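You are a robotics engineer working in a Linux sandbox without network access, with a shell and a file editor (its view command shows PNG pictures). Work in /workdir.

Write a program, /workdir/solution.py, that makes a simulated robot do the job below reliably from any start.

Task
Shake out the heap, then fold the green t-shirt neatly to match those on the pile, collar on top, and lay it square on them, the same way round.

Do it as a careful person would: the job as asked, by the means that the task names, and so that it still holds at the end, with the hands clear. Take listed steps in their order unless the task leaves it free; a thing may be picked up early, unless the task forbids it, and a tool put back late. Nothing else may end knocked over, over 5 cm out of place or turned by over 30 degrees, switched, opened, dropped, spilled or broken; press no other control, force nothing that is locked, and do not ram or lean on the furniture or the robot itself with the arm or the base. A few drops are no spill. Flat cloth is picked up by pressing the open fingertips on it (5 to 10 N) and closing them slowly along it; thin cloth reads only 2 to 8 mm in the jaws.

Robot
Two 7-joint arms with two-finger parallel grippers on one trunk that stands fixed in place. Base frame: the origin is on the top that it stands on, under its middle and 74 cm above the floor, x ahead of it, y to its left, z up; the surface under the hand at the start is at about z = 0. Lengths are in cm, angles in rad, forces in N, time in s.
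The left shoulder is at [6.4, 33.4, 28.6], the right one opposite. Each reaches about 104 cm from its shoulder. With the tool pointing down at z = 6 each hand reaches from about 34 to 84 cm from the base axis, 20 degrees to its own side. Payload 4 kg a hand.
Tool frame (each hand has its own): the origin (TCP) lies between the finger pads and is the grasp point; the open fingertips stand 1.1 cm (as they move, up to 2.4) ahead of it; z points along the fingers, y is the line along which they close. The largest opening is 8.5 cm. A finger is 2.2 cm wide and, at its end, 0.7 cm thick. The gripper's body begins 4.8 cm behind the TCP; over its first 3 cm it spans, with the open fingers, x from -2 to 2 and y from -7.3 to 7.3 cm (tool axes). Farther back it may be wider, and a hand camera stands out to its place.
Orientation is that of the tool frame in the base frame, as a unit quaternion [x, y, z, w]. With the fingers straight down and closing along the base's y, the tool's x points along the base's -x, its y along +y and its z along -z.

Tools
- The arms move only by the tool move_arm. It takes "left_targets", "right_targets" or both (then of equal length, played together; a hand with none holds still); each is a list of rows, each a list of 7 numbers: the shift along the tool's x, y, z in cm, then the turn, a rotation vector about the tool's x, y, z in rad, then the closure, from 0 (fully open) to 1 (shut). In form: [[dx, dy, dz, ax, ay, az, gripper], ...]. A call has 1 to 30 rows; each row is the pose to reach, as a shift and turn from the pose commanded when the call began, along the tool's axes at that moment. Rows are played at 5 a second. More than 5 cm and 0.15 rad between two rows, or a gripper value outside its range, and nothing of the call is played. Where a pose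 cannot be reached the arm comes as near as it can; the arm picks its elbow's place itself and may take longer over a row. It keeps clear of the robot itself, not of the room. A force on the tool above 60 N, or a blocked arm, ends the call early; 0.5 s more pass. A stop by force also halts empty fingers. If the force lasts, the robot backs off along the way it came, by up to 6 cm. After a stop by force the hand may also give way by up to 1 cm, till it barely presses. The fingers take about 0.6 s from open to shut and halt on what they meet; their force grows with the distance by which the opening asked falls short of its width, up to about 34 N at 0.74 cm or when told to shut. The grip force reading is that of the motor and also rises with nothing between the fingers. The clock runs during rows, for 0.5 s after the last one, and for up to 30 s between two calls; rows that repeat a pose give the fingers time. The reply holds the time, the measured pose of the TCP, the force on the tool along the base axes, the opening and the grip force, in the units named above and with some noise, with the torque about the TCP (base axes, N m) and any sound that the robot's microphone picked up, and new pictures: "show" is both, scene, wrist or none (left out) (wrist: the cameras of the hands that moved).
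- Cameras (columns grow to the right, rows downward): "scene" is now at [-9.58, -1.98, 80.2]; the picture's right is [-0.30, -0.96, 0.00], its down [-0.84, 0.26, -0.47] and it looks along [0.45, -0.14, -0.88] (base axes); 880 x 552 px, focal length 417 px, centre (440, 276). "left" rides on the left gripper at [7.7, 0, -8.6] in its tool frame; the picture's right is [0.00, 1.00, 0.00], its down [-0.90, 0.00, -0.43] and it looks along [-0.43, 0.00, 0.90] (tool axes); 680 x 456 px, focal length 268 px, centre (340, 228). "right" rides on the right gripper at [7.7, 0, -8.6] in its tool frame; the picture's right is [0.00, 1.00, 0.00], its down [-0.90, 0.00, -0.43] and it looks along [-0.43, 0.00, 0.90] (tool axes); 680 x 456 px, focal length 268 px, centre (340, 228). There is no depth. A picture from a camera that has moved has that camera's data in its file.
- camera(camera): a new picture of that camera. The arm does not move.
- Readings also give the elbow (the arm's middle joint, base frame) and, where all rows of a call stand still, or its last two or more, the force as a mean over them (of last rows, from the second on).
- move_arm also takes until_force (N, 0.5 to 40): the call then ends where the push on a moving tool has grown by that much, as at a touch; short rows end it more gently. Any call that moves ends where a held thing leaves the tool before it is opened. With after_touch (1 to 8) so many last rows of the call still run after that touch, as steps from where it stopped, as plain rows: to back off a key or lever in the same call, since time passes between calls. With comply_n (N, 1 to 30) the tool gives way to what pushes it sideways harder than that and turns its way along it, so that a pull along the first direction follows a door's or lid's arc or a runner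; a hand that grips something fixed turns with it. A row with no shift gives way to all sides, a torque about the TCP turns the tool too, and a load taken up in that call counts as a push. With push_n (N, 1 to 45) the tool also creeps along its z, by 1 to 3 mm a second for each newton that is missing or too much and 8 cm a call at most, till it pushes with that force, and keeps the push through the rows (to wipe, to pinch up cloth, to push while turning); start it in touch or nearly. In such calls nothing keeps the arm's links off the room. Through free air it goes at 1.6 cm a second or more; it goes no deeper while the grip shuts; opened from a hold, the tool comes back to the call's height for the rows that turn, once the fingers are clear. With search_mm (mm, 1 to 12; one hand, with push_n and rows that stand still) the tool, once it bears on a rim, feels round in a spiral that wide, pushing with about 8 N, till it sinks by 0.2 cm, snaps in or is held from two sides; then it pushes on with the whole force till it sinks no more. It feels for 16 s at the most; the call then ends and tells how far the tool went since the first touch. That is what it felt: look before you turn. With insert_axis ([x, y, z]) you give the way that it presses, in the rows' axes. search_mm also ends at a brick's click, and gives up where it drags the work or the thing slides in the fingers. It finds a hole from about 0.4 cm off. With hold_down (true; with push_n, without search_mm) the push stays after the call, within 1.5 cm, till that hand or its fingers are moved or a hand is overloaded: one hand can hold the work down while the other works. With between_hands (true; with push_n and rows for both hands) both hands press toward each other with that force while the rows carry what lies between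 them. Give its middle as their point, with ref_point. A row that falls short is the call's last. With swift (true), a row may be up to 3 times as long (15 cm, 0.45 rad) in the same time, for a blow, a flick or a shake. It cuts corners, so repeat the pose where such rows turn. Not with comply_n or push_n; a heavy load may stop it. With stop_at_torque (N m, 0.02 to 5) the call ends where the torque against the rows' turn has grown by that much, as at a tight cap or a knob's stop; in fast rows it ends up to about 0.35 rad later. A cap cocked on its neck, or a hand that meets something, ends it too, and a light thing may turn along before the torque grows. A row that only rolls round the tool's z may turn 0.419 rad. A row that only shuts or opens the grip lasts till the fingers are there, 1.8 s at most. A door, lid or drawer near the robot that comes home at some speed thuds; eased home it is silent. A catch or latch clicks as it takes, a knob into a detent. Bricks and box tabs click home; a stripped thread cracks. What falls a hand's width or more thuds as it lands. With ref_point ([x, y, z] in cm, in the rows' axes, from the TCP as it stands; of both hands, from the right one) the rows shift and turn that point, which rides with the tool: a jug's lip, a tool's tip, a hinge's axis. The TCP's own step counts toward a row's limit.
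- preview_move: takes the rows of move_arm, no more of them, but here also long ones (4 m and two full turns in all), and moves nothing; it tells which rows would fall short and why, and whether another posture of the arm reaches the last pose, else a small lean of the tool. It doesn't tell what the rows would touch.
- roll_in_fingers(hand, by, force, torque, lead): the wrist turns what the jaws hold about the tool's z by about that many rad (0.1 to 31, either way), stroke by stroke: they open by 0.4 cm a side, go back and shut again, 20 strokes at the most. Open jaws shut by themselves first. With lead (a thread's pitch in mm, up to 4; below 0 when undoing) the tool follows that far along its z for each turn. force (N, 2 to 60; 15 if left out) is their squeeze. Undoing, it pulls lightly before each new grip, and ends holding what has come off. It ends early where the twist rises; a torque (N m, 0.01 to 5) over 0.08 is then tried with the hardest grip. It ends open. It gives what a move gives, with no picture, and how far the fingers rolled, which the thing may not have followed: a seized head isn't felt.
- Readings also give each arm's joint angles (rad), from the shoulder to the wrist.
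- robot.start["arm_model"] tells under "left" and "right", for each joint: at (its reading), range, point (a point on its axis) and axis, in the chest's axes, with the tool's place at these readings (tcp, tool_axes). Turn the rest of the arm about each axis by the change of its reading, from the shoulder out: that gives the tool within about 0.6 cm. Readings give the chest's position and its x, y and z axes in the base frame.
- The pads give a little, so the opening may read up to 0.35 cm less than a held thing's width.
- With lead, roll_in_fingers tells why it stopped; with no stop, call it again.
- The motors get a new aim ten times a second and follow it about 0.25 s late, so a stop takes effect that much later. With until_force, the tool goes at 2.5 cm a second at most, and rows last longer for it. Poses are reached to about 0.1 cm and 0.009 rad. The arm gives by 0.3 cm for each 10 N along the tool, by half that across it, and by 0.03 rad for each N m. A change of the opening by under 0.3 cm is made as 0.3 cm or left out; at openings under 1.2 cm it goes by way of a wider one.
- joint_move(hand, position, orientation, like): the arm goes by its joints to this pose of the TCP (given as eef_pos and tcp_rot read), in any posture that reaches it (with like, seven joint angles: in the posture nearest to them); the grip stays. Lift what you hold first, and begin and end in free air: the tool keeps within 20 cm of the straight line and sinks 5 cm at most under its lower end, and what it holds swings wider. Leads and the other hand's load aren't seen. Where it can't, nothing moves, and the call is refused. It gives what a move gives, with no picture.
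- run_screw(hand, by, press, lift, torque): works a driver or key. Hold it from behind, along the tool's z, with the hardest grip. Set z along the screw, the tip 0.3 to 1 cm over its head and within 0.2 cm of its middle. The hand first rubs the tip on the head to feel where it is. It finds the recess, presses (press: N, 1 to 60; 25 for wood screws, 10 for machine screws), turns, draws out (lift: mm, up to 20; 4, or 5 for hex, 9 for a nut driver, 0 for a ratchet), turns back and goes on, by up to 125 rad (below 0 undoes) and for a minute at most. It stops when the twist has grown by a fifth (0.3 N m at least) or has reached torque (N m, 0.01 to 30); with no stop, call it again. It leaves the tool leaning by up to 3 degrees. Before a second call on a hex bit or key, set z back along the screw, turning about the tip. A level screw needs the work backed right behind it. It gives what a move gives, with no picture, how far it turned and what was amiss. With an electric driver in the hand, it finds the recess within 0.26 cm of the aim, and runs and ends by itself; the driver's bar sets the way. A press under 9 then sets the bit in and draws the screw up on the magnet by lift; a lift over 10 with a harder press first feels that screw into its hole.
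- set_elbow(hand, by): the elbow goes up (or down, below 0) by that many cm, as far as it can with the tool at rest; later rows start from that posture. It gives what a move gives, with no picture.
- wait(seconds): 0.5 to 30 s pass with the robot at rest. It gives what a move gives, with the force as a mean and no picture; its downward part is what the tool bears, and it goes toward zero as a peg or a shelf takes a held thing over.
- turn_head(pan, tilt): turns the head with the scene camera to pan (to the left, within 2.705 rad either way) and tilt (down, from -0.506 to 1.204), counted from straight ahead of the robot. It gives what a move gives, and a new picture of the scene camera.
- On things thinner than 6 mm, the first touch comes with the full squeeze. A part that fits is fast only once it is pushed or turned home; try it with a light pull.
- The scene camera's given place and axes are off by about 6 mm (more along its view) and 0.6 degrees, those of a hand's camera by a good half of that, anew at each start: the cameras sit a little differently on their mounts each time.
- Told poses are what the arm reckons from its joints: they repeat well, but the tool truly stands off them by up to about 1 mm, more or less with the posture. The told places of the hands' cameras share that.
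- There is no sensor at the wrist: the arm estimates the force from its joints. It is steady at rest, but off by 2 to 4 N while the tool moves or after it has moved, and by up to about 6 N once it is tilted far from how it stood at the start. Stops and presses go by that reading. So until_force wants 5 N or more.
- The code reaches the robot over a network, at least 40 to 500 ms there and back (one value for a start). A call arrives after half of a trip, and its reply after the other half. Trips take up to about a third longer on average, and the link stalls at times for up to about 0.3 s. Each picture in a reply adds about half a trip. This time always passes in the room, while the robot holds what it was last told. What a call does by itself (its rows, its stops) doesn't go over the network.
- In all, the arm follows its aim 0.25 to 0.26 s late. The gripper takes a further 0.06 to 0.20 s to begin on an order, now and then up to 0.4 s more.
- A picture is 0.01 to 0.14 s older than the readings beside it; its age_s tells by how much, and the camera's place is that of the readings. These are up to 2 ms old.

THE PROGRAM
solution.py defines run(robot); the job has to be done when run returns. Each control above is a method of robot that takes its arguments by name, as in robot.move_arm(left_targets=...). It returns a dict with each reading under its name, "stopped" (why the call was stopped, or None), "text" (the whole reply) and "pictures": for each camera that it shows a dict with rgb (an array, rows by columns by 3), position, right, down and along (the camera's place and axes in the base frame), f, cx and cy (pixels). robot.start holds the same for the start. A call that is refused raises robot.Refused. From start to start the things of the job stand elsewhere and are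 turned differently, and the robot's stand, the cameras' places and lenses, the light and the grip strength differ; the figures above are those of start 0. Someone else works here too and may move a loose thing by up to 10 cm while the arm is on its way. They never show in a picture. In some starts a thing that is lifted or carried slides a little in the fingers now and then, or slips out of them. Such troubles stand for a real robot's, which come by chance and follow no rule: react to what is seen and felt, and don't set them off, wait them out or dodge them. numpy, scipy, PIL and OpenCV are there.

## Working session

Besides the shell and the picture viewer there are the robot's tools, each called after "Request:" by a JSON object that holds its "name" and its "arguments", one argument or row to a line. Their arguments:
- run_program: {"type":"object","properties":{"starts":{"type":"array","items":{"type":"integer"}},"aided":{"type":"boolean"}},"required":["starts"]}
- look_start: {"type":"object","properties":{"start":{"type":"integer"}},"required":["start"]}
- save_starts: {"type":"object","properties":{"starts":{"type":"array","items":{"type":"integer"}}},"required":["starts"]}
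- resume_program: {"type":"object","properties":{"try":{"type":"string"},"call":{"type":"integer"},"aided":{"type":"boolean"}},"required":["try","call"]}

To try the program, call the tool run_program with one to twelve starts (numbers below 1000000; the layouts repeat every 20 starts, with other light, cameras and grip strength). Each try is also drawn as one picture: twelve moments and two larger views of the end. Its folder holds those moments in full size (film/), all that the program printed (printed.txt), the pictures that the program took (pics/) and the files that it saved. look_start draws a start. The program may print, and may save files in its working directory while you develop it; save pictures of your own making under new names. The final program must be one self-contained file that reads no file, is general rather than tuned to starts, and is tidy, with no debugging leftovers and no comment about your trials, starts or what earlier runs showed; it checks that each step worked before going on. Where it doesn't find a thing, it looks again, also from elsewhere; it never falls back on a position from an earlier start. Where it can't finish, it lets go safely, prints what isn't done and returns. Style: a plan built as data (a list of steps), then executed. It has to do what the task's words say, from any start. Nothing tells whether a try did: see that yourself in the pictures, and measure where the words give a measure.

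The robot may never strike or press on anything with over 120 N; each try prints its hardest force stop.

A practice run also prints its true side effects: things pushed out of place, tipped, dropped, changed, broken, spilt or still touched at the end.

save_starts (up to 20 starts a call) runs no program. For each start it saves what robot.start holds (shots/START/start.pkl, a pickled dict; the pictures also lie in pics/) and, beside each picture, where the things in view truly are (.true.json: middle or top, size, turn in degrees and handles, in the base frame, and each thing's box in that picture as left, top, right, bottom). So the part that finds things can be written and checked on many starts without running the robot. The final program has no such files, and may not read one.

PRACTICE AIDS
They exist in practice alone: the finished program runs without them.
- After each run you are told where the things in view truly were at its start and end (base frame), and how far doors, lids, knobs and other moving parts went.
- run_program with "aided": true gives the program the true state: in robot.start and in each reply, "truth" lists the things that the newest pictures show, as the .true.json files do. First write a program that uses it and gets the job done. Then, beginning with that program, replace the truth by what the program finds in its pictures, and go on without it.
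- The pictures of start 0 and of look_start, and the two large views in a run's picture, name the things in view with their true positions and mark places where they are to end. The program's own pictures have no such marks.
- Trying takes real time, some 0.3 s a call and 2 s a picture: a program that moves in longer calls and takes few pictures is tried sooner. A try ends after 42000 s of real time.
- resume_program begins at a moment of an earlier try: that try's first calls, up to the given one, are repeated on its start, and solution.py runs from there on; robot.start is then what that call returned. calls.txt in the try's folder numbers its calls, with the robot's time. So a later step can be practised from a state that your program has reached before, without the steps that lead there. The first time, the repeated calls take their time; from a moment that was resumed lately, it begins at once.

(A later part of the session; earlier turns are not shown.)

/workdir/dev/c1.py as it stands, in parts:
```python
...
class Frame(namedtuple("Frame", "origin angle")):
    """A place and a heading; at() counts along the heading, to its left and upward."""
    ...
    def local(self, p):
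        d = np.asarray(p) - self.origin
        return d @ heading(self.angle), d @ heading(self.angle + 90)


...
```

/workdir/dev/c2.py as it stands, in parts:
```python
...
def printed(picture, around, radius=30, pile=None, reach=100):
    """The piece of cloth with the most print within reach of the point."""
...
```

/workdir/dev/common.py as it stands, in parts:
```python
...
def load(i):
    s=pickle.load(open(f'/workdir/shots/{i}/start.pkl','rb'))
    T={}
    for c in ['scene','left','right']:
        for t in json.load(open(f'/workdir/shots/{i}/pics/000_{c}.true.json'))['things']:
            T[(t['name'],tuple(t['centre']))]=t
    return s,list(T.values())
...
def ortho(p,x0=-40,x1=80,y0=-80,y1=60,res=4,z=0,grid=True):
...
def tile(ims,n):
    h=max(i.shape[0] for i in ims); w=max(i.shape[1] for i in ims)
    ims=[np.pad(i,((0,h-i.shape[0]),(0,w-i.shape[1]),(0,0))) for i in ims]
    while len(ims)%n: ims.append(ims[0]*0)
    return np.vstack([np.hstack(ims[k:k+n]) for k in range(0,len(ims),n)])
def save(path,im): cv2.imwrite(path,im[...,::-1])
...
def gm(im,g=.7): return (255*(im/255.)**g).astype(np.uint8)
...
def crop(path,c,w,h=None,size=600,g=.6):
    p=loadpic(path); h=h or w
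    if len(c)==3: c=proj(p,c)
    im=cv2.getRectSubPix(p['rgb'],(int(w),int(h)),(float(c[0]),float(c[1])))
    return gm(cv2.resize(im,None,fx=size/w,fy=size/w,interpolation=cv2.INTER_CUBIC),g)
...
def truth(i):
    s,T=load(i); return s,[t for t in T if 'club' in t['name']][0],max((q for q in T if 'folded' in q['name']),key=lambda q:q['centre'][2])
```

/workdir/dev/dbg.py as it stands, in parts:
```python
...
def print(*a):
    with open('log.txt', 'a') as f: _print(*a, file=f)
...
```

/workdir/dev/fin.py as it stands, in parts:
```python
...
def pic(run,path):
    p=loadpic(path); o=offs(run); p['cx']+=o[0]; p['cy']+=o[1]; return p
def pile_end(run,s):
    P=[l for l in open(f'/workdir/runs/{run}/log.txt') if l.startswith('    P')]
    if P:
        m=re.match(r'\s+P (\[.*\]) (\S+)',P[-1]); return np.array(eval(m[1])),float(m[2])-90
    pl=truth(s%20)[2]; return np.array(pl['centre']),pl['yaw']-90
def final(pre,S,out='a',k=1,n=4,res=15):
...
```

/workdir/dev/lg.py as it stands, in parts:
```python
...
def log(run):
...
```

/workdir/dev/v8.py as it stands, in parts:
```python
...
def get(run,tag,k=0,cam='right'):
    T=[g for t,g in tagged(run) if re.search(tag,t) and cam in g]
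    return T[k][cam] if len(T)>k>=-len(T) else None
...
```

```bash
cd /workdir/dev; cat r1.py dbg.py; cat dry.sh; cat fake.py; cat fin.py v8.py common.py; ls /workdir/runs | tail -40
```

```text
V = dict(half1=24, in1=5, ease=0.5, hem_in=2.8, stretch2=1.0, far2=33.5, shoulder=8.5, below=2.4, tilt=50, shift=1.3, a=9.2, turn=17.5, near=7.8, grip=15.2, pinch4=4.6, depth4=-0.1)
HEAPS = [(24.3,-17.7),(27.8,-10.8),(22.5,-15.1),(25.9,-8.4),(.6,15.9),(17.9,-14),(24.2,-16.9),(28.4,-11.8),(-.8,15.7),(25,-17),(17.2,-10),(29.6,-14.3),(27.5,-11.6),(21.3,-16.2),(25.7,-14.1),(25.6,-14.1),(28.4,-9.5),(25,-4),(26.4,-5.8),(20,-6.9)]
PILES = [42,45.5,39.1,34.1,16.3,45.2,38.1,46,22.3,43.7,44.9,51,42.3,38.9,35.7,41.5,40.4,41.2,40.9,38]
def layout(T):
    c = [t for t in T if "club" in t["name"]][0]["centre"]; p = max((q for q in T if "folded" in q["name"]), key=lambda q: q["centre"][2])["centre"]
    return int(np.argmin([span(c, h) + abs(p[0] - x) for h, x in zip(HEAPS, PILES)]))
VARIANTS = {
 0: dict(grip=16.5), 1: dict(pinch4=5.4), 2: dict(shoulder=9.5, in1=2), 3: dict(pinch4=4.2, tilt=60), 6: dict(pinch4=5.4, depth4=0.05, in1=2), 7: dict(shoulder=9.5, below=2.0, pinch4=4.2, depth4=0.05),
 11: dict(tilt=40, turn=16.5), 5: dict(below=2.0, ease=0.9), 10: dict(pinch4=5.0, in1=2), 15: dict(pinch4=5.0, ease=0.9), 9: dict(turn=18.5, grip=16.5), 19: dict(pinch4=5.0, depth4=0.05)}
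def run(robot):
    import traceback
    np.set_printoptions(precision=2, suppress=True, legacy="1.25")
    n = layout(robot.start["truth"]); V.update(VARIANTS.get(n, {})); print("layout", n, V)
    job = Job(Spy(robot))
    for step in (job.find_pile, job.shake_out, job.spread, job.halve, job.stack, job.inspect):
        for attempt in range(2):
            try:
                step(); break
            except Exception as e:
                print("FAILED", step.__name__, traceback.format_exc())
                if str(e) == "nothing taut" and not attempt: continue
                if not str(e).startswith("nothing") or attempt or max(job.hands.pose(h).tip[2] for h in HANDS) > 6: return
                job.hands.move(Leg(job.hands.raised(3.5), 3.5, 3), Leg(job.hands.raised(18)))


# ---- development logging
import time as _time
_print = print
def print(*a):
    with open('log.txt', 'a') as f: _print(*a, file=f)
class Spy:
    def __init__(s, robot):
        s.__dict__.update(robot=robot, start=robot.start, Refused=robot.Refused, t0=_time.time(), n=0)
    def __getattr__(s, name):
        def call(**kw):
            import traceback
            tag = "/".join(f.name for f in traceback.extract_stack()[:-1] if f.filename == __file__ and f.name not in ("run", "move", "core_run", "call"))
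            s.n += 1
            try: r = getattr(s.robot, name)(**kw)
            except Exception as e: print(f"#{s.n} {tag} {name} REFUSED {e}"); raise
            hs = [h for h in HANDS if h + "_targets" in kw or kw.get("hand") == h]
            print(f"#{s.n} {tag} {name} rows={len(kw.get(hs[0] + '_targets', [])) if hs else ''} t={r.get('t')} real={_time.time()-s.t0:.0f} {'PIC' if r.get('pictures') else ''} {r.get('stopped') or ''}", *[f"\n    {h[0]} p={r[h+'_eef_pos']} F={r[h+'_force']} w={r[h+'_width']} g={r[h+'_grip_force']} q={np.round(r[h+'_joint angles'],2).tolist()}" for h in hs])
            for l in r["text"].split("\n"):
                if l and not l.startswith(("left_", "right_", "t:", "chest", "head", "left joints", "right joints")): print("    !", l)
            for t in r.get("truth") or []:
                if "club" in t["name"] and name == "move_arm": print("    T", t["centre"], t["own_corners"], t["neck"], t["lies_open"])
                if "folded" in t["name"] and t["centre"][2] > 4.5 and name == "move_arm": print("    P", t["centre"], t.get("yaw"))
            return r
        return call
python3 fake.py "$@" 2>&1 | awk '/^#/{c=$1" "$2; next} /^=====|FAILED|Error|Trouble|File/{print} /^G1/{print} /^    !/{print c, $0}' | cut -c1-330
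"""kinematics-only stand-in for dry runs"""
import sys, numpy as np
from common import *; from kin import *
def segd(a,b,c,d):
    A=a+np.linspace(0,1,12)[:,None]*(b-a); B=c+np.linspace(0,1,12)[:,None]*(d-c)
    return np.linalg.norm(A[:,None]-B[None],axis=-1).min()
def caps(A,q):
    p,R,P,_=A.fk(q); x,y,z=R.T
    return {'base':(P[0]*[1,1,0],P[1],4.7),'upper':(P[1],P[3],4.7),'fore':(P[3],P[5],4.2),'wrist':(P[5],p-8*z,4.0),'fing':(p-5*z,p+1.5*z,1.6),'link':(p-5.5*z-4.3*y,p-5.5*z+4.3*y,2),'cam':(p-9.5*z,p-9.5*z+7.7*x,2.6),'vis':(p-18*z+5*x-3*y,p-18*z+5*x+3*y,2.2)}
MAST={'foot':(np.zeros(3),np.array([0,0,6.]),5.5),'brk':(np.array([-7,0,11.]),np.array([4,0,11.]),3),'pole':(np.array([0,0,12.]),np.array([-14,0,78.]),2.2),'head':(np.array([-14,-4,80.]),np.array([-14,4,80.]),5)}
def gaps(f):
    C={h:caps(f.A[h],f.q[h]) for h in f.A}; out=[]
    for a,(p,q,r) in C['left'].items():
        for b,(c,d,e) in C['right'].items(): out.append((segd(p,q,c,d)-r-e,f'L{a}-R{b}'))
    for h in C:
        for a,(p,q,r) in C[h].items():
            if a!='base':
                for b,(c,d,e) in MAST.items(): out.append((segd(p,q,c,d)-r-e,f'{h}{a}-{b}'))
                out.append((71.5-max(p[0]-p[1],q[0]-q[1])/2**.5-r-1,f'{h}{a}-endwall')); out.append((min(p[0]+p[1],q[0]+q[1])/2**.5+36-r-1,f'{h}{a}-backwall'))
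            if a in('wrist','link','cam','vis'):
                for b in('base','upper'): c,d,e=C[h][b]; out.append((segd(p,q,c,d)-r-e,f'{h}{a}-own{b}'))
    return min(out)
class Refused(Exception): pass
class Fake:
    Refused=Refused
    def __init__(s,i):
        s.start,T=load(i); s.start['truth']=T; s.A={h:Arm(s.start,h) for h in('left','right')}; s.q={h:s.A[h].at.copy() for h in s.A}; s.t=0; s.g={h:0 for h in s.A}; s.rel=[]; s.first=22.8
    def reply(s,text=''):
        r=dict(s.start); r['t']=round(s.t,1); r['text']=text or 't: 0'; r.pop('truth'); r['stopped']=None
        for h in s.A:
            p,R,P,_=s.A[h].fk(s.q[h]); r[h+'_eef_pos']=p.round(2).tolist(); r[h+'_tcp_rot']=Rot.from_matrix(R).as_quat().tolist(); r[h+'_joint angles']=s.q[h].round(2).tolist(); r[h+'_width']=max(.4,8.5*(1-s.g[h]))
        return r
    def move_arm(s,swift=False,**kw):
        txt=[]; H=[h for h in s.A if kw.get(h+'_targets')]; n=len(kw[H[0]+'_targets']); assert n<=30
        if len(H)==2 and s.g['left']>.95 and kw['left_targets'][-1][6]<.9: s.rel.append([s.A[h].fk(s.q[h])[0]+2.4*s.A[h].fk(s.q[h])[1][:,2] for h in H])
        Z={h:s.A[h].fk(s.q[h])[:2] for h in H}; L=dict(Z); worst=(9,''); short=(0,'')
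        for k in range(n):
            for h in H:
                r=kw[h+'_targets'][k]; p0,R0=Z[h]; lp,lR=L[h]
                p=p0+R0@r[:3]; R=R0@Rot.from_rotvec(r[3:6]).as_matrix(); assert 0<=r[6]<=1
                assert np.linalg.norm(p-lp)<=(15 if swift else 5) and Rot.from_matrix(lR.T@R).magnitude()<=(.45 if swift else .15),(h,k)
                L[h]=p,R; s.q[h],e,ev=s.A[h].track(s.q[h],p,R); s.g[h]=r[6]
                if e>.4: short=max(short,(e,f'{h} row {k}/{n} short {e:.1f} p={p.round()} q={s.q[h].round(2)}'))
            d,nm=gaps(s); worst=min(worst,(d,f'row {k}/{n} gap {d:.1f} {nm}'))
        if short[0]: txt.append('@'+short[1])
        if worst[0]<2: txt.append(worst[1])
        s.t+=n*.2+.8
        if "until_force" in kw: r=s.reply("\n".join(txt)); r["stopped"]="force"; return r
        return s.reply('\n'.join(txt))
    def joint_move(s,hand,position,orientation,like):
        s.q[hand]=np.array(like); s.t+=3; d,nm=gaps(s); p,R,_,_=s.A[hand].fk(s.q[hand]); e=np.linalg.norm(p-position)+30*(Rot.from_quat(orientation).inv()*Rot.from_matrix(R)).magnitude()
        return s.reply((f'gap {d:.1f} {nm}' if d<2 else '')+(f' @short {e:.1f}' if e>.5 else ''))
    def camera(s,camera): s.t+=.5; r=s.reply(); r['pictures']={camera:s.render(camera)}; return r
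    def turn_head(s,pan,tilt): s.t+=1.5; return s.camera('scene')
    def render(s,cam):
        p=dict(s.start['pictures'][cam])
        if cam!='scene':
            t,R,_,_=s.A[cam].fk(s.q[cam]); p.update(position=t+R@[7.7,0,-8.6],right=R@[0,1,0],down=R@[-.9026,0,-.4305],along=R@[-.4305,0,.9026])
        im=np.full(p['rgb'].shape,150,np.uint8); G=(55,115,85); W=(225,220,195)
        def poly(o,a,pts,col,z):
            P=np.array([o[0],o[1],z])+np.array(pts)[:,:1]*hd(a)+np.array(pts)[:,1:]*hd(a+90)
            if ((P-p['position'])@p['along']).min()>3: cv2.fillPoly(im,[(proj(p,P)*8).astype(np.int32)],col,cv2.LINE_AA,3)
        def sym(h): return h+[(x,-y) for x,y in h[::-1]]
        def emb(o,a,z):
            for b in ([(19,6.1),(20.5,6.1)],[(11,5),(14,5)],[(8.5,1),(18,1)]): poly(o,a,sym(b),W,z)
        def packet(o,a,z): poly(o,a,sym([(1,0),(0,5.1),(2,8.8),(21.8,8.8)]),G,z); emb(o,a,z)
        sh=[t for t in s.start['truth'] if 'club' in t['name']][0]; pl=max((q for q in s.start['truth'] if 'folded' in q['name']),key=lambda q:q['centre'][2])
        a=pl['yaw']-90
        for z in (0,2,4,6): packet(np.array(pl['centre'])-10.9*hd(a),a,z)
        top=[(1,0),(0,5.1),(5,15),(12,23),(17,19),(15,15)]
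        if not s.rel:
            d=np.array(sh['neck'])-sh['centre']; poly(sh['centre'],np.degrees(np.arctan2(d[1],d[0]))-45,[(-11,-.6),(-9,-5),(-3,-9),(9,-5.5),(8.5,-2),(13,-1.2),(11.5,5.5),(7,8),(-5,7.5)],G,.3)
        else:
            L,R=s.rel[-1]; m=(L+R)/2; a=np.degrees(np.arctan2(*(L-R)[1::-1]))-90; n=len(s.rel)
            if m[2]>5 and n>3: packet(np.array(pl['centre'])-10.9*hd(pl['yaw']-90),pl['yaw']-90,7.4)
            elif n==1: o=m-8*hd(a); poly(o,a,sym([(0,0),(0,23),(6,19),(7,15),(27,15)]),G,.3); emb(o-10*hd(a),a,.3)
            elif n==2: o=m-29*hd(a); poly(o,a,sym(top+[(40,15)]),G,.3); emb(o,a,.3)
            else: o=m-7*hd(a); poly(o,a,sym(top+[(22.8 if n>3 else s.first,15)]),G,.3); emb(o,a,.3)
        p['rgb']=im; return p
    def wait(s,seconds): s.t+=seconds; return s.reply()
if __name__=='__main__':
    sys.path.insert(0,'/workdir'); import solution
    import importlib
    for i in sys.argv[1:]: importlib.reload(solution); solution.print=print; print('=====',i); solution.run(Fake(int(i)))
from lg import *
def offs(run):
    l=[l for l in open(f'/workdir/runs/{run}/log.txt') if l.startswith('pile') and l.rstrip().endswith(']')][0]
    return np.array([float(x) for x in l[l.rindex('[')+1:l.rindex(']')].split()])
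def pic(run,path):
    p=loadpic(path); o=offs(run); p['cx']+=o[0]; p['cy']+=o[1]; return p
def pile_end(run,s):
    P=[l for l in open(f'/workdir/runs/{run}/log.txt') if l.startswith('    P')]
    if P:
        m=re.match(r'\s+P (\[.*\]) (\S+)',P[-1]); return np.array(eval(m[1])),float(m[2])-90
    pl=truth(s%20)[2]; return np.array(pl['centre']),pl['yaw']-90
def final(pre,S,out='a',k=1,n=4,res=15):
    ims=[]
    for s in S:
        r=f'{pre}_start{s}'; c,a=pile_end(r,s); path=get(r,'^inspect',k)
        if not path: continue
        im=gm(rortho(pic(r,path),c,a+180,15,res,c[2]+2.6),.6)
        Q=[rpx(c+x*hd(a)+y*hd(a+90),c,a+180,15,res) for x,y in((11.05,8.85),(11.05,-8.85),(-10.9,-8.85),(-10.9,8.85))]
        cv2.polylines(im,[np.array(Q)],True,(255,0,0),1); cv2.putText(im,str(s),(4,20),0,.7,(255,0,0),2); ims.append(im)
    save(f'/workdir/pics/{out}.png',tile(ims,n))
if __name__=='__main__':
    S=[0,1,2,3,5,6,7,9,10,11,15,19]
    final('009',S)
    save('/workdir/pics/b.png',tile([top(get(f'009_start{s}','^stack/see_shirt'),(21,3),25,24,9,label=str(s))[60:-50] for s in S],4))
    for s in S:
        print('==',s); os.system(f"grep '^stretch\|^half-f\|^stack\|FAIL\|^shoulders' /workdir/runs/009_start{s}/log.txt | sed 's/Frame(origin=array//g; s/array//g' | cut -c1-250 | grep -v '^stack edge'")
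        L=log(f'009_start{s}'); print('  G4 w',[(e['l']['w'],e['r']['w']) for e in L if e['tag'].startswith('stack') and 'l' in e and 'r' in e][:4],'open',max(e.get('open',0) for e in L))
from common import *
import re,sys,os
def tagged(run):
    "[(tag, {cam: path})] in order"
    P=pics(run); G={}
    for p in P:
        b=os.path.basename(p); G.setdefault(int(b[:3]),{})[b[4:-4]]=p
    G=[G[k] for k in sorted(G) if k]
    L=[l.split() for l in open(f'/workdir/runs/{run}/log.txt') if l.startswith('#')]
    out=[]
    for l in L:
        tag,name=l[1],l[2]
        if 'REFUSED' in l: continue
        has=name in('turn_head','camera') or (name=='move_arm' and ('PIC' in l or (run<'009' and (tag.split('/')[-1] in('pinch','shake','release','stack')))))
        if has and G: out.append((tag+':'+name,G.pop(0)))
    return out
def get(run,tag,k=0,cam='right'):
    T=[g for t,g in tagged(run) if re.search(tag,t) and cam in g]
    return T[k][cam] if len(T)>k>=-len(T) else None
def top(path,c,a,half=26,res=8,z=.4,label=''):
    im=gm(rortho(loadpic(path),c,a,half,res,z),.6) if path else np.zeros((int(2*half*res),)*2+(3,),np.uint8)
    cv2.putText(im,label,(4,14),0,.5,(255,0,0),1); return im
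S8=[0,1,2,3,6,7,11,13,14,15,16,19]
if __name__=='__main__':
    save('/workdir/pics/a.png',tile([top(get(f'008_start{s}','^spread/see_shirt'),(27,0),25,label=str(s)) for s in S8],4))
    save('/workdir/pics/b.png',tile([top(get(f'008_start{s}','^halve/see_shirt'),(28,0),0,label=str(s)) for s in S8],4))
    save('/workdir/pics/c.png',tile([top(get(f'008_start{s}','^check_half/see_half'),(21,3),25,label=str(s)) for s in S8],4))
    save('/workdir/pics/d.png',tile([top(get(f'008_start{s}','^stack/see_half'),(21,3),25,label=str(s)) for s in S8],4))
import pickle, json, numpy as np, cv2
def load(i):
    s=pickle.load(open(f'/workdir/shots/{i}/start.pkl','rb'))
    T={}
    for c in ['scene','left','right']:
        for t in json.load(open(f'/workdir/shots/{i}/pics/000_{c}.true.json'))['things']:
            T[(t['name'],tuple(t['centre']))]=t
    return s,list(T.values())
def proj(p,P):
    d=np.asarray(P,float)-np.asarray(p['position'])
    z=d@np.asarray(p['along'])
    return np.stack([p['cx']+p['f']*(d@np.asarray(p['right']))/z,p['cy']+p['f']*(d@np.asarray(p['down']))/z],-1)
def unproj(p,uv,z=0):
    uv=np.asarray(uv,float)
    r=np.asarray(p['along'])+((uv[...,0:1]-p['cx'])*np.asarray(p['right'])+(uv[...,1:2]-p['cy'])*np.asarray(p['down']))/p['f']
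    o=np.asarray(p['position'])
    return o+r*((z-o[2])/r[...,2:3])
def ortho(p,x0=-40,x1=80,y0=-80,y1=60,res=4,z=0,grid=True):
    xs=x1-(np.arange(int((x1-x0)*res))+.5)/res; ys=y1-(np.arange(int((y1-y0)*res))+.5)/res
    X,Y=np.meshgrid(xs,ys,indexing='ij')
    uv=proj(p,np.stack([X,Y,X*0+z],-1)).astype(np.float32)
    im=cv2.remap(p['rgb'],uv[...,0],uv[...,1],cv2.INTER_LINEAR)
    if grid:
        o=im.copy()
        for x in range(int(np.ceil(x0/10)*10),int(x1)+1,10):
            r=int((x1-x)*res); cv2.line(o,(0,r),(im.shape[1],r),(255,255,0) if x else (255,0,0),1); cv2.putText(im,str(x),(2,r-2),0,.35,(255,0,255),1);cv2.putText(o,str(x),(2,r-2),0,.35,(255,0,255),1)
        for y in range(int(np.ceil(y0/10)*10),int(y1)+1,10):
            c=int((y1-y)*res); cv2.line(o,(c,0),(c,im.shape[0]),(255,255,0) if y else (255,0,0),1); cv2.putText(im,str(y),(c+2,10),0,.35,(255,0,255),1);cv2.putText(o,str(y),(c+2,10),0,.35,(255,0,255),1)
        im=cv2.addWeighted(im,.75,o,.25,0)
    return im
def loadpic(path):
    p=json.load(open(path[:-4]+'.json')); p={k:(np.array(v) if isinstance(v,list) else v) for k,v in p.items()}
    p['rgb']=cv2.imread(path)[...,::-1].copy(); return p
def tile(ims,n):
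    h=max(i.shape[0] for i in ims); w=max(i.shape[1] for i in ims)
    ims=[np.pad(i,((0,h-i.shape[0]),(0,w-i.shape[1]),(0,0))) for i in ims]
    while len(ims)%n: ims.append(ims[0]*0)
    return np.vstack([np.hstack(ims[k:k+n]) for k in range(0,len(ims),n)])
def save(path,im): cv2.imwrite(path,im[...,::-1])
import glob
def gm(im,g=.7): return (255*(im/255.)**g).astype(np.uint8)
def pics(run,cam=''): return sorted(glob.glob(f'/workdir/runs/{run}/pics/*{cam}.png'))
def sheet(paths,n=3,k=1.,out='v',flip=()):
    ims=[]
    for i,p in enumerate(paths):
        im=gm(loadpic(p)['rgb'])
        if i in flip: im=im[::-1,::-1].copy()
        im=cv2.resize(im,None,fx=k*680/im.shape[1],fy=k*680/im.shape[1],interpolation=cv2.INTER_AREA)
        cv2.putText(im,p.split('/')[-3]+' '+p.split('/')[-1][:-4],(5,15),0,.5,(255,0,0),1); ims.append(im)
    save(f'/workdir/pics/{out}.png',tile(ims,n))
def crop(path,c,w,h=None,size=600,g=.6):
    p=loadpic(path); h=h or w
    if len(c)==3: c=proj(p,c)
    im=cv2.getRectSubPix(p['rgb'],(int(w),int(h)),(float(c[0]),float(c[1])))
    return gm(cv2.resize(im,None,fx=size/w,fy=size/w,interpolation=cv2.INTER_CUBIC),g)
def hd(a): return np.array([np.cos(np.radians(a)),np.sin(np.radians(a)),0])
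def rortho(p,c,a,half=18,res=14,z=0):
    "top view about c; picture up = heading a"
    n=int(2*half*res); t=half-(np.arange(n)+.5)/res
    P=np.array([c[0],c[1],z])+t[:,None,None]*hd(a)+t[None,:,None]*hd(a+90)
    uv=proj(p,P).astype(np.float32); return cv2.remap(p['rgb'],uv[...,0],uv[...,1],cv2.INTER_LINEAR)
def rpx(q,c,a,half=18,res=14):
    d=np.array([q[0]-c[0],q[1]-c[1],0]); return int((half-d@hd(a+90))*res),int((half-d@hd(a))*res)
def truth(i):
    s,T=load(i); return s,[t for t in T if 'club' in t['name']][0],max((q for q in T if 'folded' in q['name']),key=lambda q:q['centre'][2])
006_start24
006_start25
006_start26
006_start27
006_start28
006_start29
007_start30
007_start31
007_start32
007_start33
007_start34
007_start35
007_start36
007_start37
007_start38
007_start39
008_start0
008_start1
008_start11
008_start13
008_start14
008_start15
008_start16
008_start19
008_start2
008_start3
008_start6
008_start7
009_start0
009_start1
009_start10
009_start11
009_start15
009_start19
009_start2
009_start3
009_start5
009_start6
009_start7
009_start9
```

```bash
cd /workdir/dev; cat > s9.py <<'E'
from fin import *
S=[0,1,2,3,5,6,7,9,10,11,15,19]
ims=[]
for s in S:
    r=f'009_start{s}'; c,a=pile_end(r,s); path=get(r,'^inspect',-1,'left')
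    im=crop(path,c+[0,0,0],300,190,480); cv2.putText(im,str(s),(4,20),0,.7,(255,0,0),2); ims.append(im)
save('/workdir/pics/a.png',tile(ims,3))
final('009',S,'b')
E
python3 s9.py; ls /workdir/runs/009_start3 /workdir/runs/009_start3/film; cat lg.py
```

```text
/workdir/runs/009_start3:
calls.txt
film
film.png
log.txt
pics
printed.txt
solution.py

/workdir/runs/009_start3/film:
00_0s.png
01_16s.png
02_48s.png
03_59s.png
04_74s.png
05_92s.png
06_112s.png
07_132s.png
08_152s.png
09_168s.png
10_195s.png
11_203s.png
from v8 import *
import ast
def log(run):
    out=[]
    for l in open(f'/workdir/runs/{run}/log.txt'):
        if l.startswith('#'): out.append(dict(tag=l.split()[1],name=l.split()[2],n=l.split()[0]))
        elif l.startswith('    T '):
            m=re.match(r'\s+T (\[.*?\]) (\[\[.*\]\]) (\[.*?\]) (.*)',l); out[-1].update(c=np.array(eval(m[1])),k=np.array(eval(m[2])),neck=np.array(eval(m[3])),open=float(m[4]))
        elif re.match(r'    [lr] p=',l):
            m=re.match(r'\s+(.) p=(\[.*?\]) F=(\[.*?\]) w=(\S+) g=(\S+) q=(\[.*\])',l); out[-1][m[1]]=dict(p=np.array(eval(m[2])),F=np.array(eval(m[3])),w=float(m[4]),g=float(m[5]),q=eval(m[6]))
    return out
if __name__=='__main__':
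  for s in S8:
    L=log(f'008_start{s}')
    print('==',s,open(f'/workdir/runs/008_start{s}/log.txt').readline()[8:].replace("'",''),end='')
    for tag in('shake_out','spread','halve'):
        P=[e for e in L if e['tag']==tag+'/pinch' and e['name']=='move_arm'][0]; R=[e for e in L if e['tag']==tag+'/release']; S=[e for e in L if e['tag']==tag+'/stretch'][0]; K=[e for e in L if e['tag']==tag+'/shake'][0]
        print(f"  {tag:9} w {P['l']['w']:.2f} {P['r']['w']:.2f} stretchF {np.round(S['l']['F'][:2]-S['r']['F'][:2],1)} hang: hem z {K['k'][:2,2]} neck {K['neck'][2]} open {R[0].get('open')} {R[1].get('open')}",end='')
        if tag=='halve':
            f=lambda p:np.round([(p-[17,1,0])@hd(25),(p-[17,1,0])@hd(115),p[2]],1)
            print(' hem',f(R[1]['k'][0]),f(R[1]['k'][1]),'neck',f(R[0]['neck']),f(R[1]['neck']),end='')
        print()/workdir/dev/fin.py:26: SyntaxWarning: invalid escape sequence '\|'
  print('==',s); os.system(f"grep '^stretch\|^half-f\|^stack\|FAIL\|^shoulders' /workdir/runs/009_start{s}/log.txt | sed 's/Frame(origin=array//g; s/array//g' | cut -c1-250 | grep -v '^stack edge'")
```

View /workdir/pics/a.png

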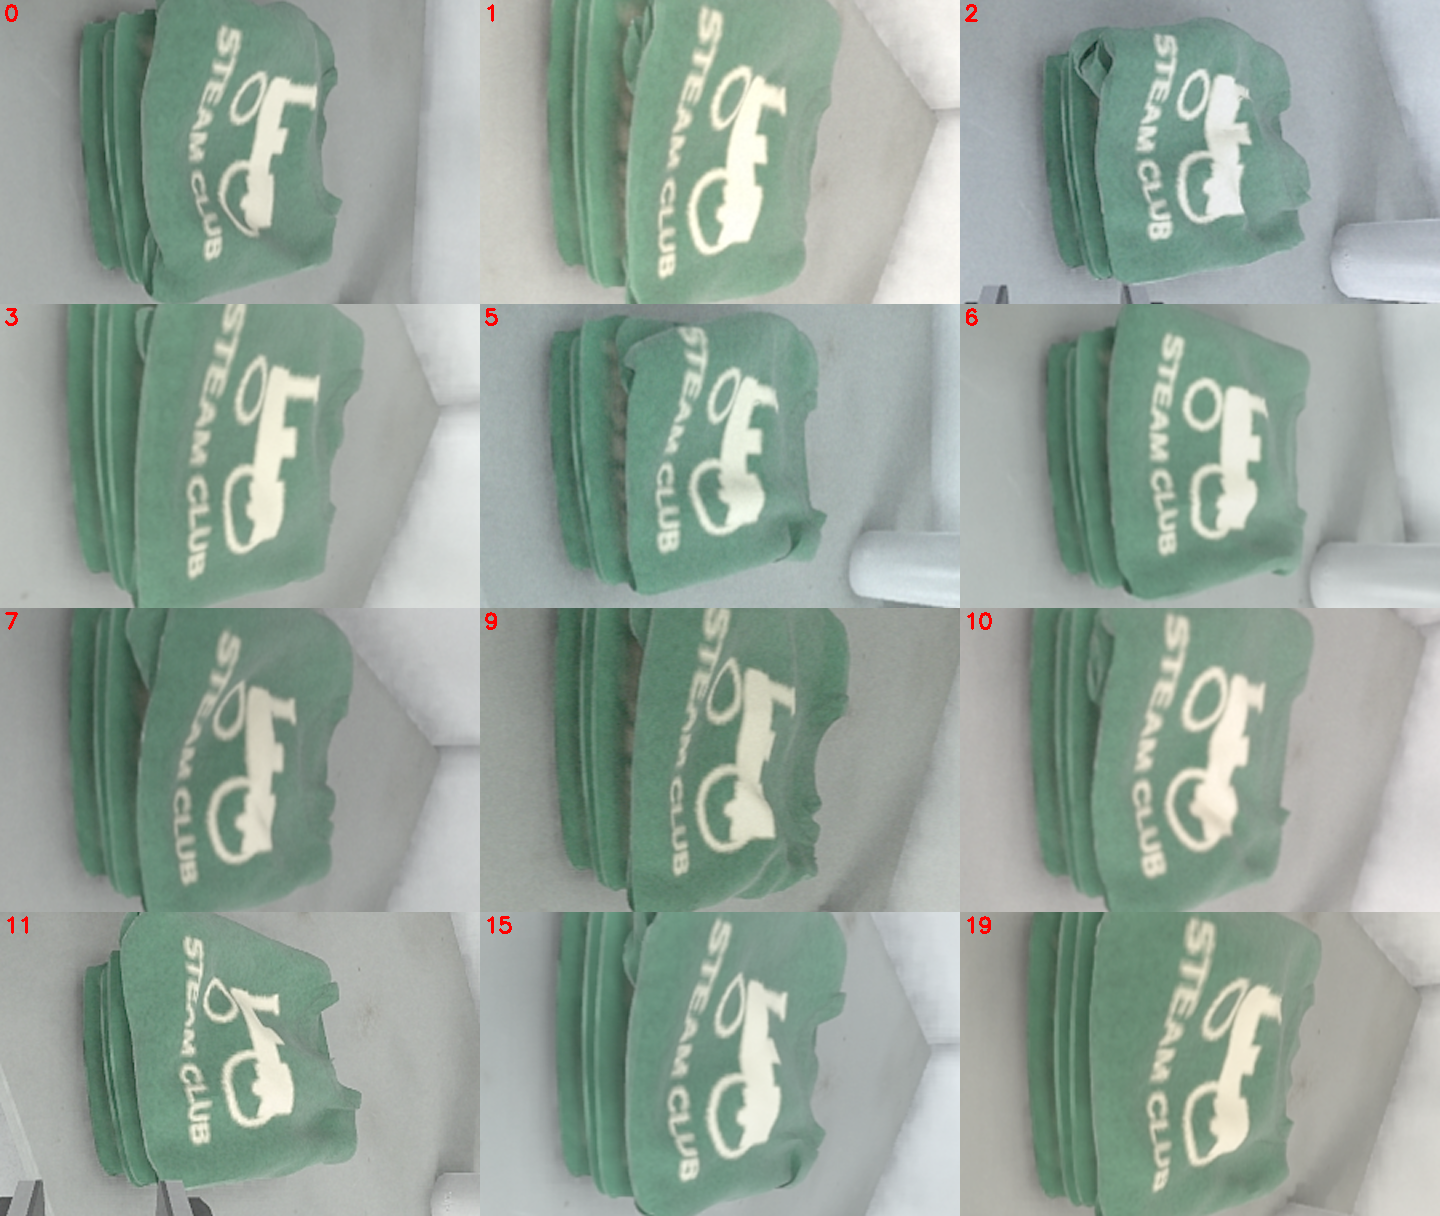

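View /workdir/pics/b.png

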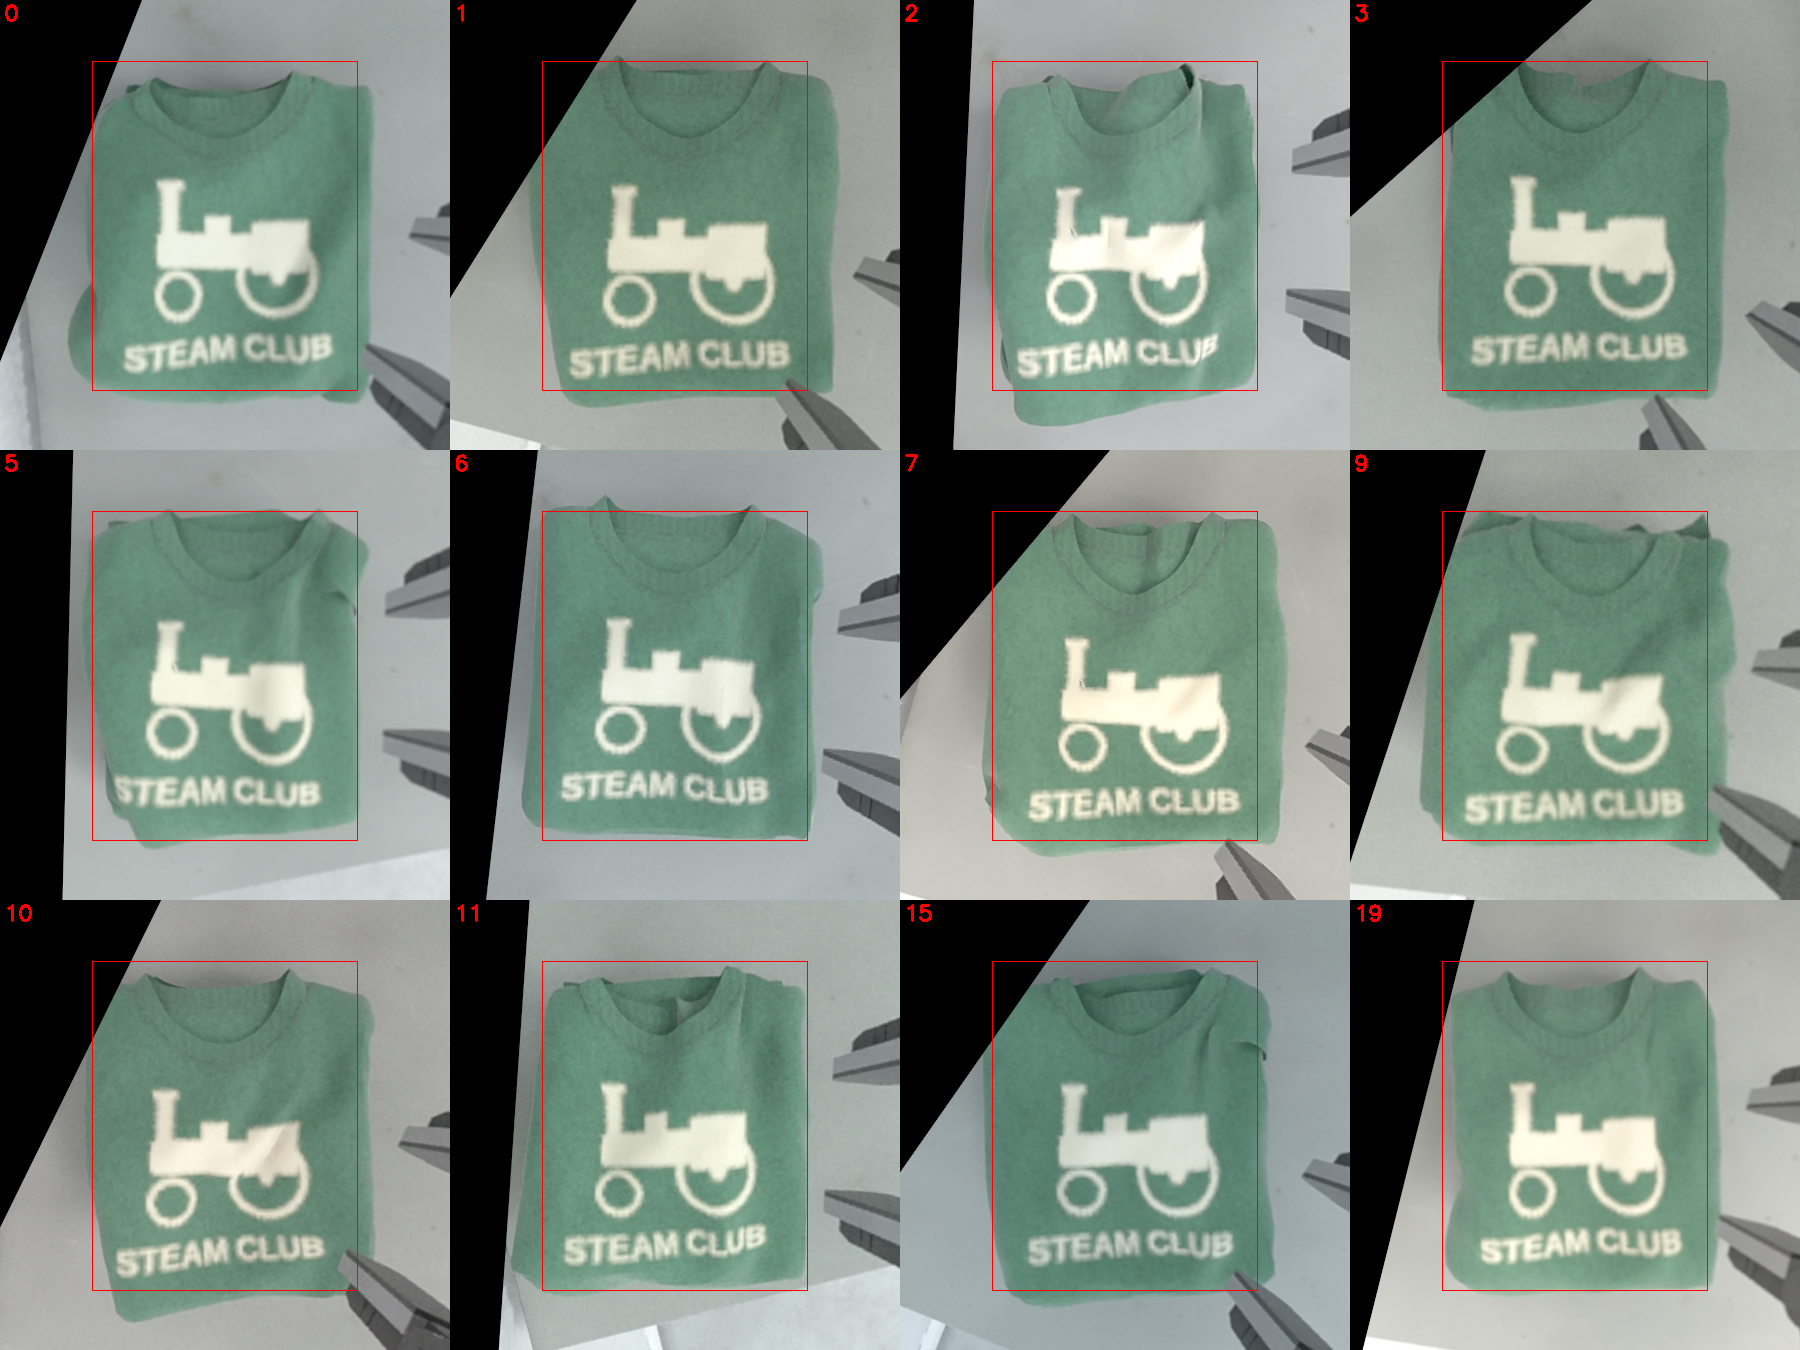

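```bash
cd /workdir/runs/009_start3; ls pics | tail -12; tail -40 log.txt | cut -c1-260; cat printed.txt | tail; ls film; cat ../../shots/3/pics/000_scene.true.json | head -c 3000
```

```text
071_scene.json
071_scene.png
076_right.json
076_right.png
079_right.json
079_right.png
080_scene.json
080_scene.png
083_left.json
083_left.png
084_scene.json
084_scene.png
    P [34.1, -32.6, 5.2] 160.0
#54 stack/release move_arm rows=12 t=171.9 real=3194 PIC  
    l p=[30.23, -20.45, 10.61] F=[0.0, -0.3, 0.1] w=0.48 g=21.2 q=[1.03, 0.74, -0.02, 1.47, -0.25, 0.78, -2.09] 
    r p=[25.81, -33.61, 10.58] F=[-0.1, 1.3, 1.1] w=0.68 g=3.0 q=[1.94, -0.61, 1.78, 2.48, 0.71, 0.76, 0.48]
    T [34.0, -31.2, 7.6] [[32.1, -39.3, 6.4], [29.9, -38.6, 7.2], [35.8, -35.0, 7.7], [30.7, -29.6, 6.6]] [30.7, -41.4, 6.4] 0.26
    P [34.1, -32.6, 5.2] 160.0
#55 stack/release move_arm rows=7 t=174.9 real=3280 PIC  
    l p=[30.26, -20.73, 25.49] F=[0.2, 0.9, -0.8] w=3.47 g=0.0 q=[1.06, 0.59, 0.02, 1.24, -0.22, 1.17, -2.18] 
    r p=[25.93, -33.69, 25.57] F=[-0.7, 1.1, 0.4] w=3.47 g=0.0 q=[1.53, -0.54, 1.18, 2.14, 0.33, 1.35, 0.69]
    T [34.0, -31.3, 7.6] [[32.1, -39.3, 6.4], [30.0, -38.7, 7.3], [35.8, -35.0, 7.6], [30.8, -29.6, 6.6]] [30.7, -41.5, 6.4] 0.28
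    P [34.1, -32.6, 5.2] 160.0
#56 inspect move_arm rows=3 t=176.2 real=3284   
    l p=[30.23, -20.71, 37.54] F=[-0.4, -1.0, -1.5] w=3.47 g=0.0 q=[1.06, 0.57, 0.04, 0.89, -0.21, 1.53, -2.25]
    T [34.0, -31.3, 7.6] [[32.1, -39.3, 6.4], [30.0, -38.7, 7.3], [35.8, -35.0, 7.6], [30.8, -29.6, 6.6]] [30.7, -41.5, 6.4] 0.28
    P [34.1, -32.6, 5.2] 160.0
#57 inspect/look/travel joint_move rows=0 t=185.3 real=3307   
    l p=[29.96, 24.05, 38.39] F=[-1.7, 1.0, 0.1] w=3.47 g=0.0 q=[0.37, -0.14, 0.01, 1.74, 0.0, 1.54, 0.34]
#58 inspect/look/look_down/travel joint_move rows=0 t=192.6 real=3327   
    r p=[31.83, -26.39, 38.42] F=[-1.9, 1.3, 1.6] w=3.47 g=0.0 q=[0.46, -0.07, 0.06, 1.69, 0.13, 1.59, -1.58]
#59 inspect/look/look_down camera rows= t=None real=3328 PIC 
    ! taken
stack print [-3.1  0.3] 0.0
stack edge 0 [11.1 11.9 12.  12.  11.9 11.6 11.5 11.4 11.5]
stack edge 180 [10.  10.6 10.8 10.1 10.  10.5 11.5 10.7  8.7]
stack edge 90 [ 9.8  9.9  9.8  9.9 10.   9.9  9.8 10.1 10.2]
stack edge 270 [8.8 8.8 8.6 8.6 8.7 9.1 9.  9.  9. ]
#60 inspect/look_down/travel joint_move rows=0 t=195.4 real=3335   
    r p=[31.69, -26.43, 23.44] F=[-1.6, 0.6, 0.5] w=3.47 g=0.1 q=[0.44, -0.01, 0.04, 2.13, 0.16, 1.03, -1.68]
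#61 inspect/look_down camera rows= t=None real=3337 PIC 
    ! taken
#62 inspect camera rows= t=None real=3339 PIC 
    ! taken
#63 inspect/travel joint_move rows=0 t=199.3 real=3348   
    r p=[30.27, -36.05, 47.37] F=[-2.0, 1.8, -0.3] w=3.47 g=0.0 q=[-0.06, -0.06, 0.06, 1.39, 0.01, 1.93, -1.1]
#64 inspect/travel joint_move rows=0 t=202.8 real=3357   
    l p=[34.48, -9.69, 20.83] F=[-2.5, 1.9, -0.2] w=3.47 g=0.1 q=[0.57, 0.49, -0.03, 1.82, -0.92, 0.88, 0.39]
#65 inspect camera rows= t=None real=3358 PIC 
    ! taken
#66 inspect camera rows= t=None real=3360 PIC 
    ! taken
00_0s.png
01_16s.png
02_48s.png
03_59s.png
04_74s.png
05_92s.png
06_112s.png
07_132s.png
08_152s.png
09_168s.png
10_195s.png
11_203s.png
{"time_s": 0.0, "things": [{"name": "green club t-shirt", "centre": [25.9, -8.4, 3.4], "corners": [[16.8, 0.2, 1.1], [14.7, -6.8, 3.6], [36.2, -14.6, 0.4], [37.1, -9.4, 0.7]], "top_z": 11.8, "own_corners": [[32.9, -4.5, 0.1], [26.8, -8.4, 0.1], [17.5, -1.2, 0.1], [33.9, -13.2, 0.1]], "lies_open": 0.2, "neck": [16.9, -9.6, 0.8], "box": [434, 204, 526, 302]}, {"name": "folded green t-shirt", "centre": [34.1, -32.6, 5.2], "size": [18.9, 22.9, 2.1], "yaw": 160.0, "tilt": 0, "foot_top_z": [4.2, 6.2], "box": [541, 163, 661, 265]}, {"name": "folded green t-shirt", "centre": [33.3, -33.2, 3.1], "size": [18.9, 22.9, 2.1], "yaw": 161.0, "tilt": 0, "foot_top_z": [1.8, 4.3], "box": [542, 211, 659, 270]}, {"name": "folded green t-shirt", "centre": [34.1, -32.8, 1.0], "size": [18.9, 22.9, 2.1], "yaw": 159.0, "tilt": 0, "foot_top_z": [-0.2, 2.2], "box": [537, 189, 629, 272]}]}
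```

View /workdir/runs/009_start3/film.png

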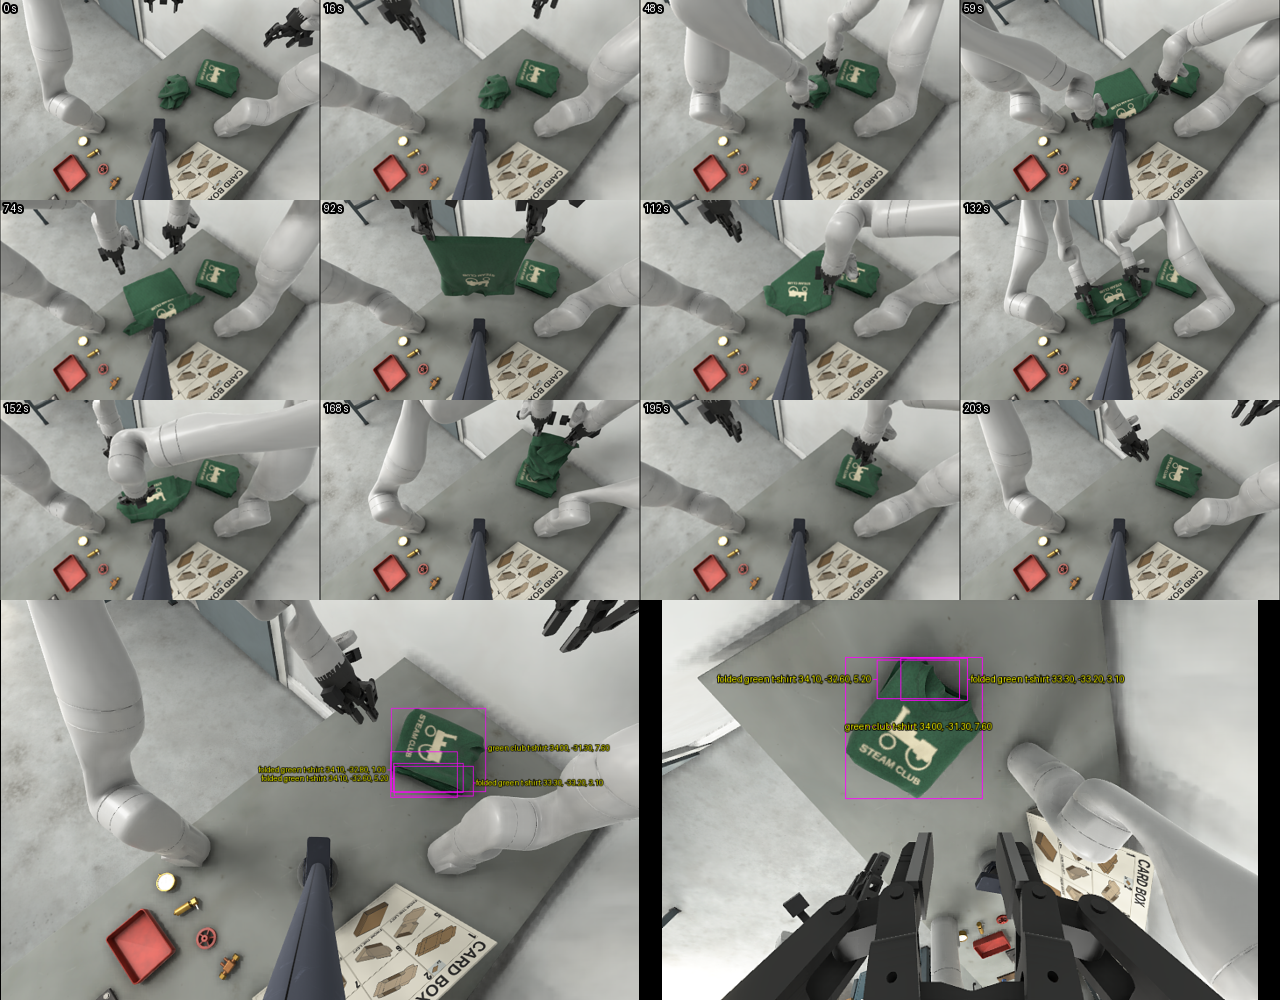

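```bash
cd /workdir/dev; sed -i "s/print('==',s); os.system(f\"grep/print('==',s); os.system(rf\"grep/" fin.py; cat c1.py c2.py > core12.py; cat > h9.py <<'E'
from fin import *
import core12 as C
from scipy.optimize import least_squares
S=[0,1,2,3,5,6,7,9,10,11,15,19]
for s in S:
    r=f'009_start{s}'; c,a=pile_end(r,s)
    out=[]
    for tag,k,z in (('^stack/measure',0,6.2),('^inspect',0,7.75),('^inspect',1,7.75)):
        p=pic(r,get(r,tag,k)); sp=np.array([c[0],c[1],z])
        P=C.printed(p,sp,reach=13); f=C.Frame(sp,a); al,lf=f.local(P.emblem)
        out.append((np.ptp(np.percentile(lf,(.3,99.7))),np.ptp(np.percentile(al,(.3,99.7))),p['position'][2]))
    (w0,l0,_),(w1,l1,h1),(w2,l2,h2)=out
    # w1=W*(h1-7.75)/(h1-z), w2=W*(h2-7.75)/(h2-z)
    q=(w2+l2)/(w1+l1)*(h1-7.75)/(h2-7.75)   # = (h1-z)/(h2-z)
    z=(q*h2-h1)/(q-1)
    print(s,np.round(out,1).tolist(),'z two views',round(z,1),'z by size',round(h2-(h2-7.75)*(w0+l0)/(w2+l2),1), [e['c'][2] for e in log(r) if 'c' in e][-1])
E
python3 h9.py
```

```text
0 [[12.4, 11.2, 47.9], [13.0, 12.0, 48.0], [13.5, 12.6, 33.0]] z two views 10.4 z by size 10.2 7.8
1 [[12.7, 11.5, 48.0], [13.7, 11.9, 48.0], [14.2, 12.5, 33.0]] z two views 10.4 z by size 10.2 7.7
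2 [[12.4, 11.3, 48.0], [12.4, 11.6, 48.0], [12.9, 12.3, 32.9]] z two views 10.6 z by size 9.2 7.8
3 [[12.4, 11.3, 47.9], [13.5, 11.8, 47.9], [13.9, 12.2, 33.0]] z two views 9.9 z by size 10.1 7.6
5 [[12.5, 11.3, 48.0], [12.8, 11.9, 48.0], [13.2, 12.1, 32.9]] z two views 9.5 z by size 9.2 7.7
6 [[12.5, 11.4, 48.0], [13.0, 11.9, 48.0], [13.4, 12.1, 33.0]] z two views 9.3 z by size 9.4 7.5
7 [[12.4, 11.3, 48.0], [13.0, 11.3, 48.0], [13.6, 11.9, 33.0]] z two views 10.5 z by size 9.4 7.6
9 [[12.6, 11.4, 48.0], [13.6, 11.9, 48.0], [14.2, 12.4, 33.0]] z two views 10.3 z by size 10.2 7.8
10 [[12.3, 11.3, 48.0], [13.0, 11.8, 48.0], [13.4, 12.2, 33.0]] z two views 9.9 z by size 9.7 7.7
11 [[12.4, 11.2, 48.0], [12.8, 11.6, 48.0], [13.1, 11.8, 33.0]] z two views 9.2 z by size 9.1 7.6
15 [[12.2, 11.1, 47.9], [12.9, 11.4, 47.9], [13.3, 11.8, 32.9]] z two views 9.7 z by size 9.5 7.7
19 [[11.9, 10.9, 48.0], [12.7, 11.5, 48.0], [13.0, 11.7, 33.0]] z two views 9.0 z by size 9.7 7.6
```

```bash
cd /workdir/dev; cat > l48.py <<'E'
from common import *
ims=[];im2=[]
for i in (4,8):
    s,sh,pl=truth(i); p=s['pictures']['scene']
    ims.append(gm(p['rgb'])); im2.append(gm(ortho(p,-45,70,-60,70,6.5)))
    print(i,sh['centre'],sh['corners'],sh['neck'],pl['centre'],pl['yaw'],s['head pan, tilt'],s['left_eef_pos'],s['right_eef_pos'],p['position'],[t['name'] for t in load(i)[1]])
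save('/workdir/pics/a.png',tile(ims+im2,2))
E
python3 l48.py
```

```text
4 [0.6, 15.9, 3.4] [[-8.2, 24.7, 1.1], [-10.5, 17.8, 3.6], [10.7, 9.4, 0.4], [11.8, 14.5, 0.6]] [-8.4, 14.9, 0.8] [16.3, -9.3, 5.2] 140.0 [1.189, 1.201] [46.38, 58.44, 31.11] [37.11, 6.32, 33.63] [-13.84   5.39  79.45] ['green club t-shirt', 'folded green t-shirt', 'folded green t-shirt', 'folded green t-shirt']
8 [-0.8, 15.7, 3.4] [[-11.5, 22.1, 1.1], [-12.0, 14.9, 3.6], [10.6, 11.9, 0.4], [10.4, 17.1, 0.7]] [-9.3, 12.5, 0.8] [22.3, -3.0, 5.2] 146.0 [0.785, 1.201] [41.01, 63.1, 31.76] [37.05, 6.66, 30.31] [-11.9    4.1   79.45] ['green club t-shirt', 'folded green t-shirt', 'folded green t-shirt', 'folded green t-shirt']
```

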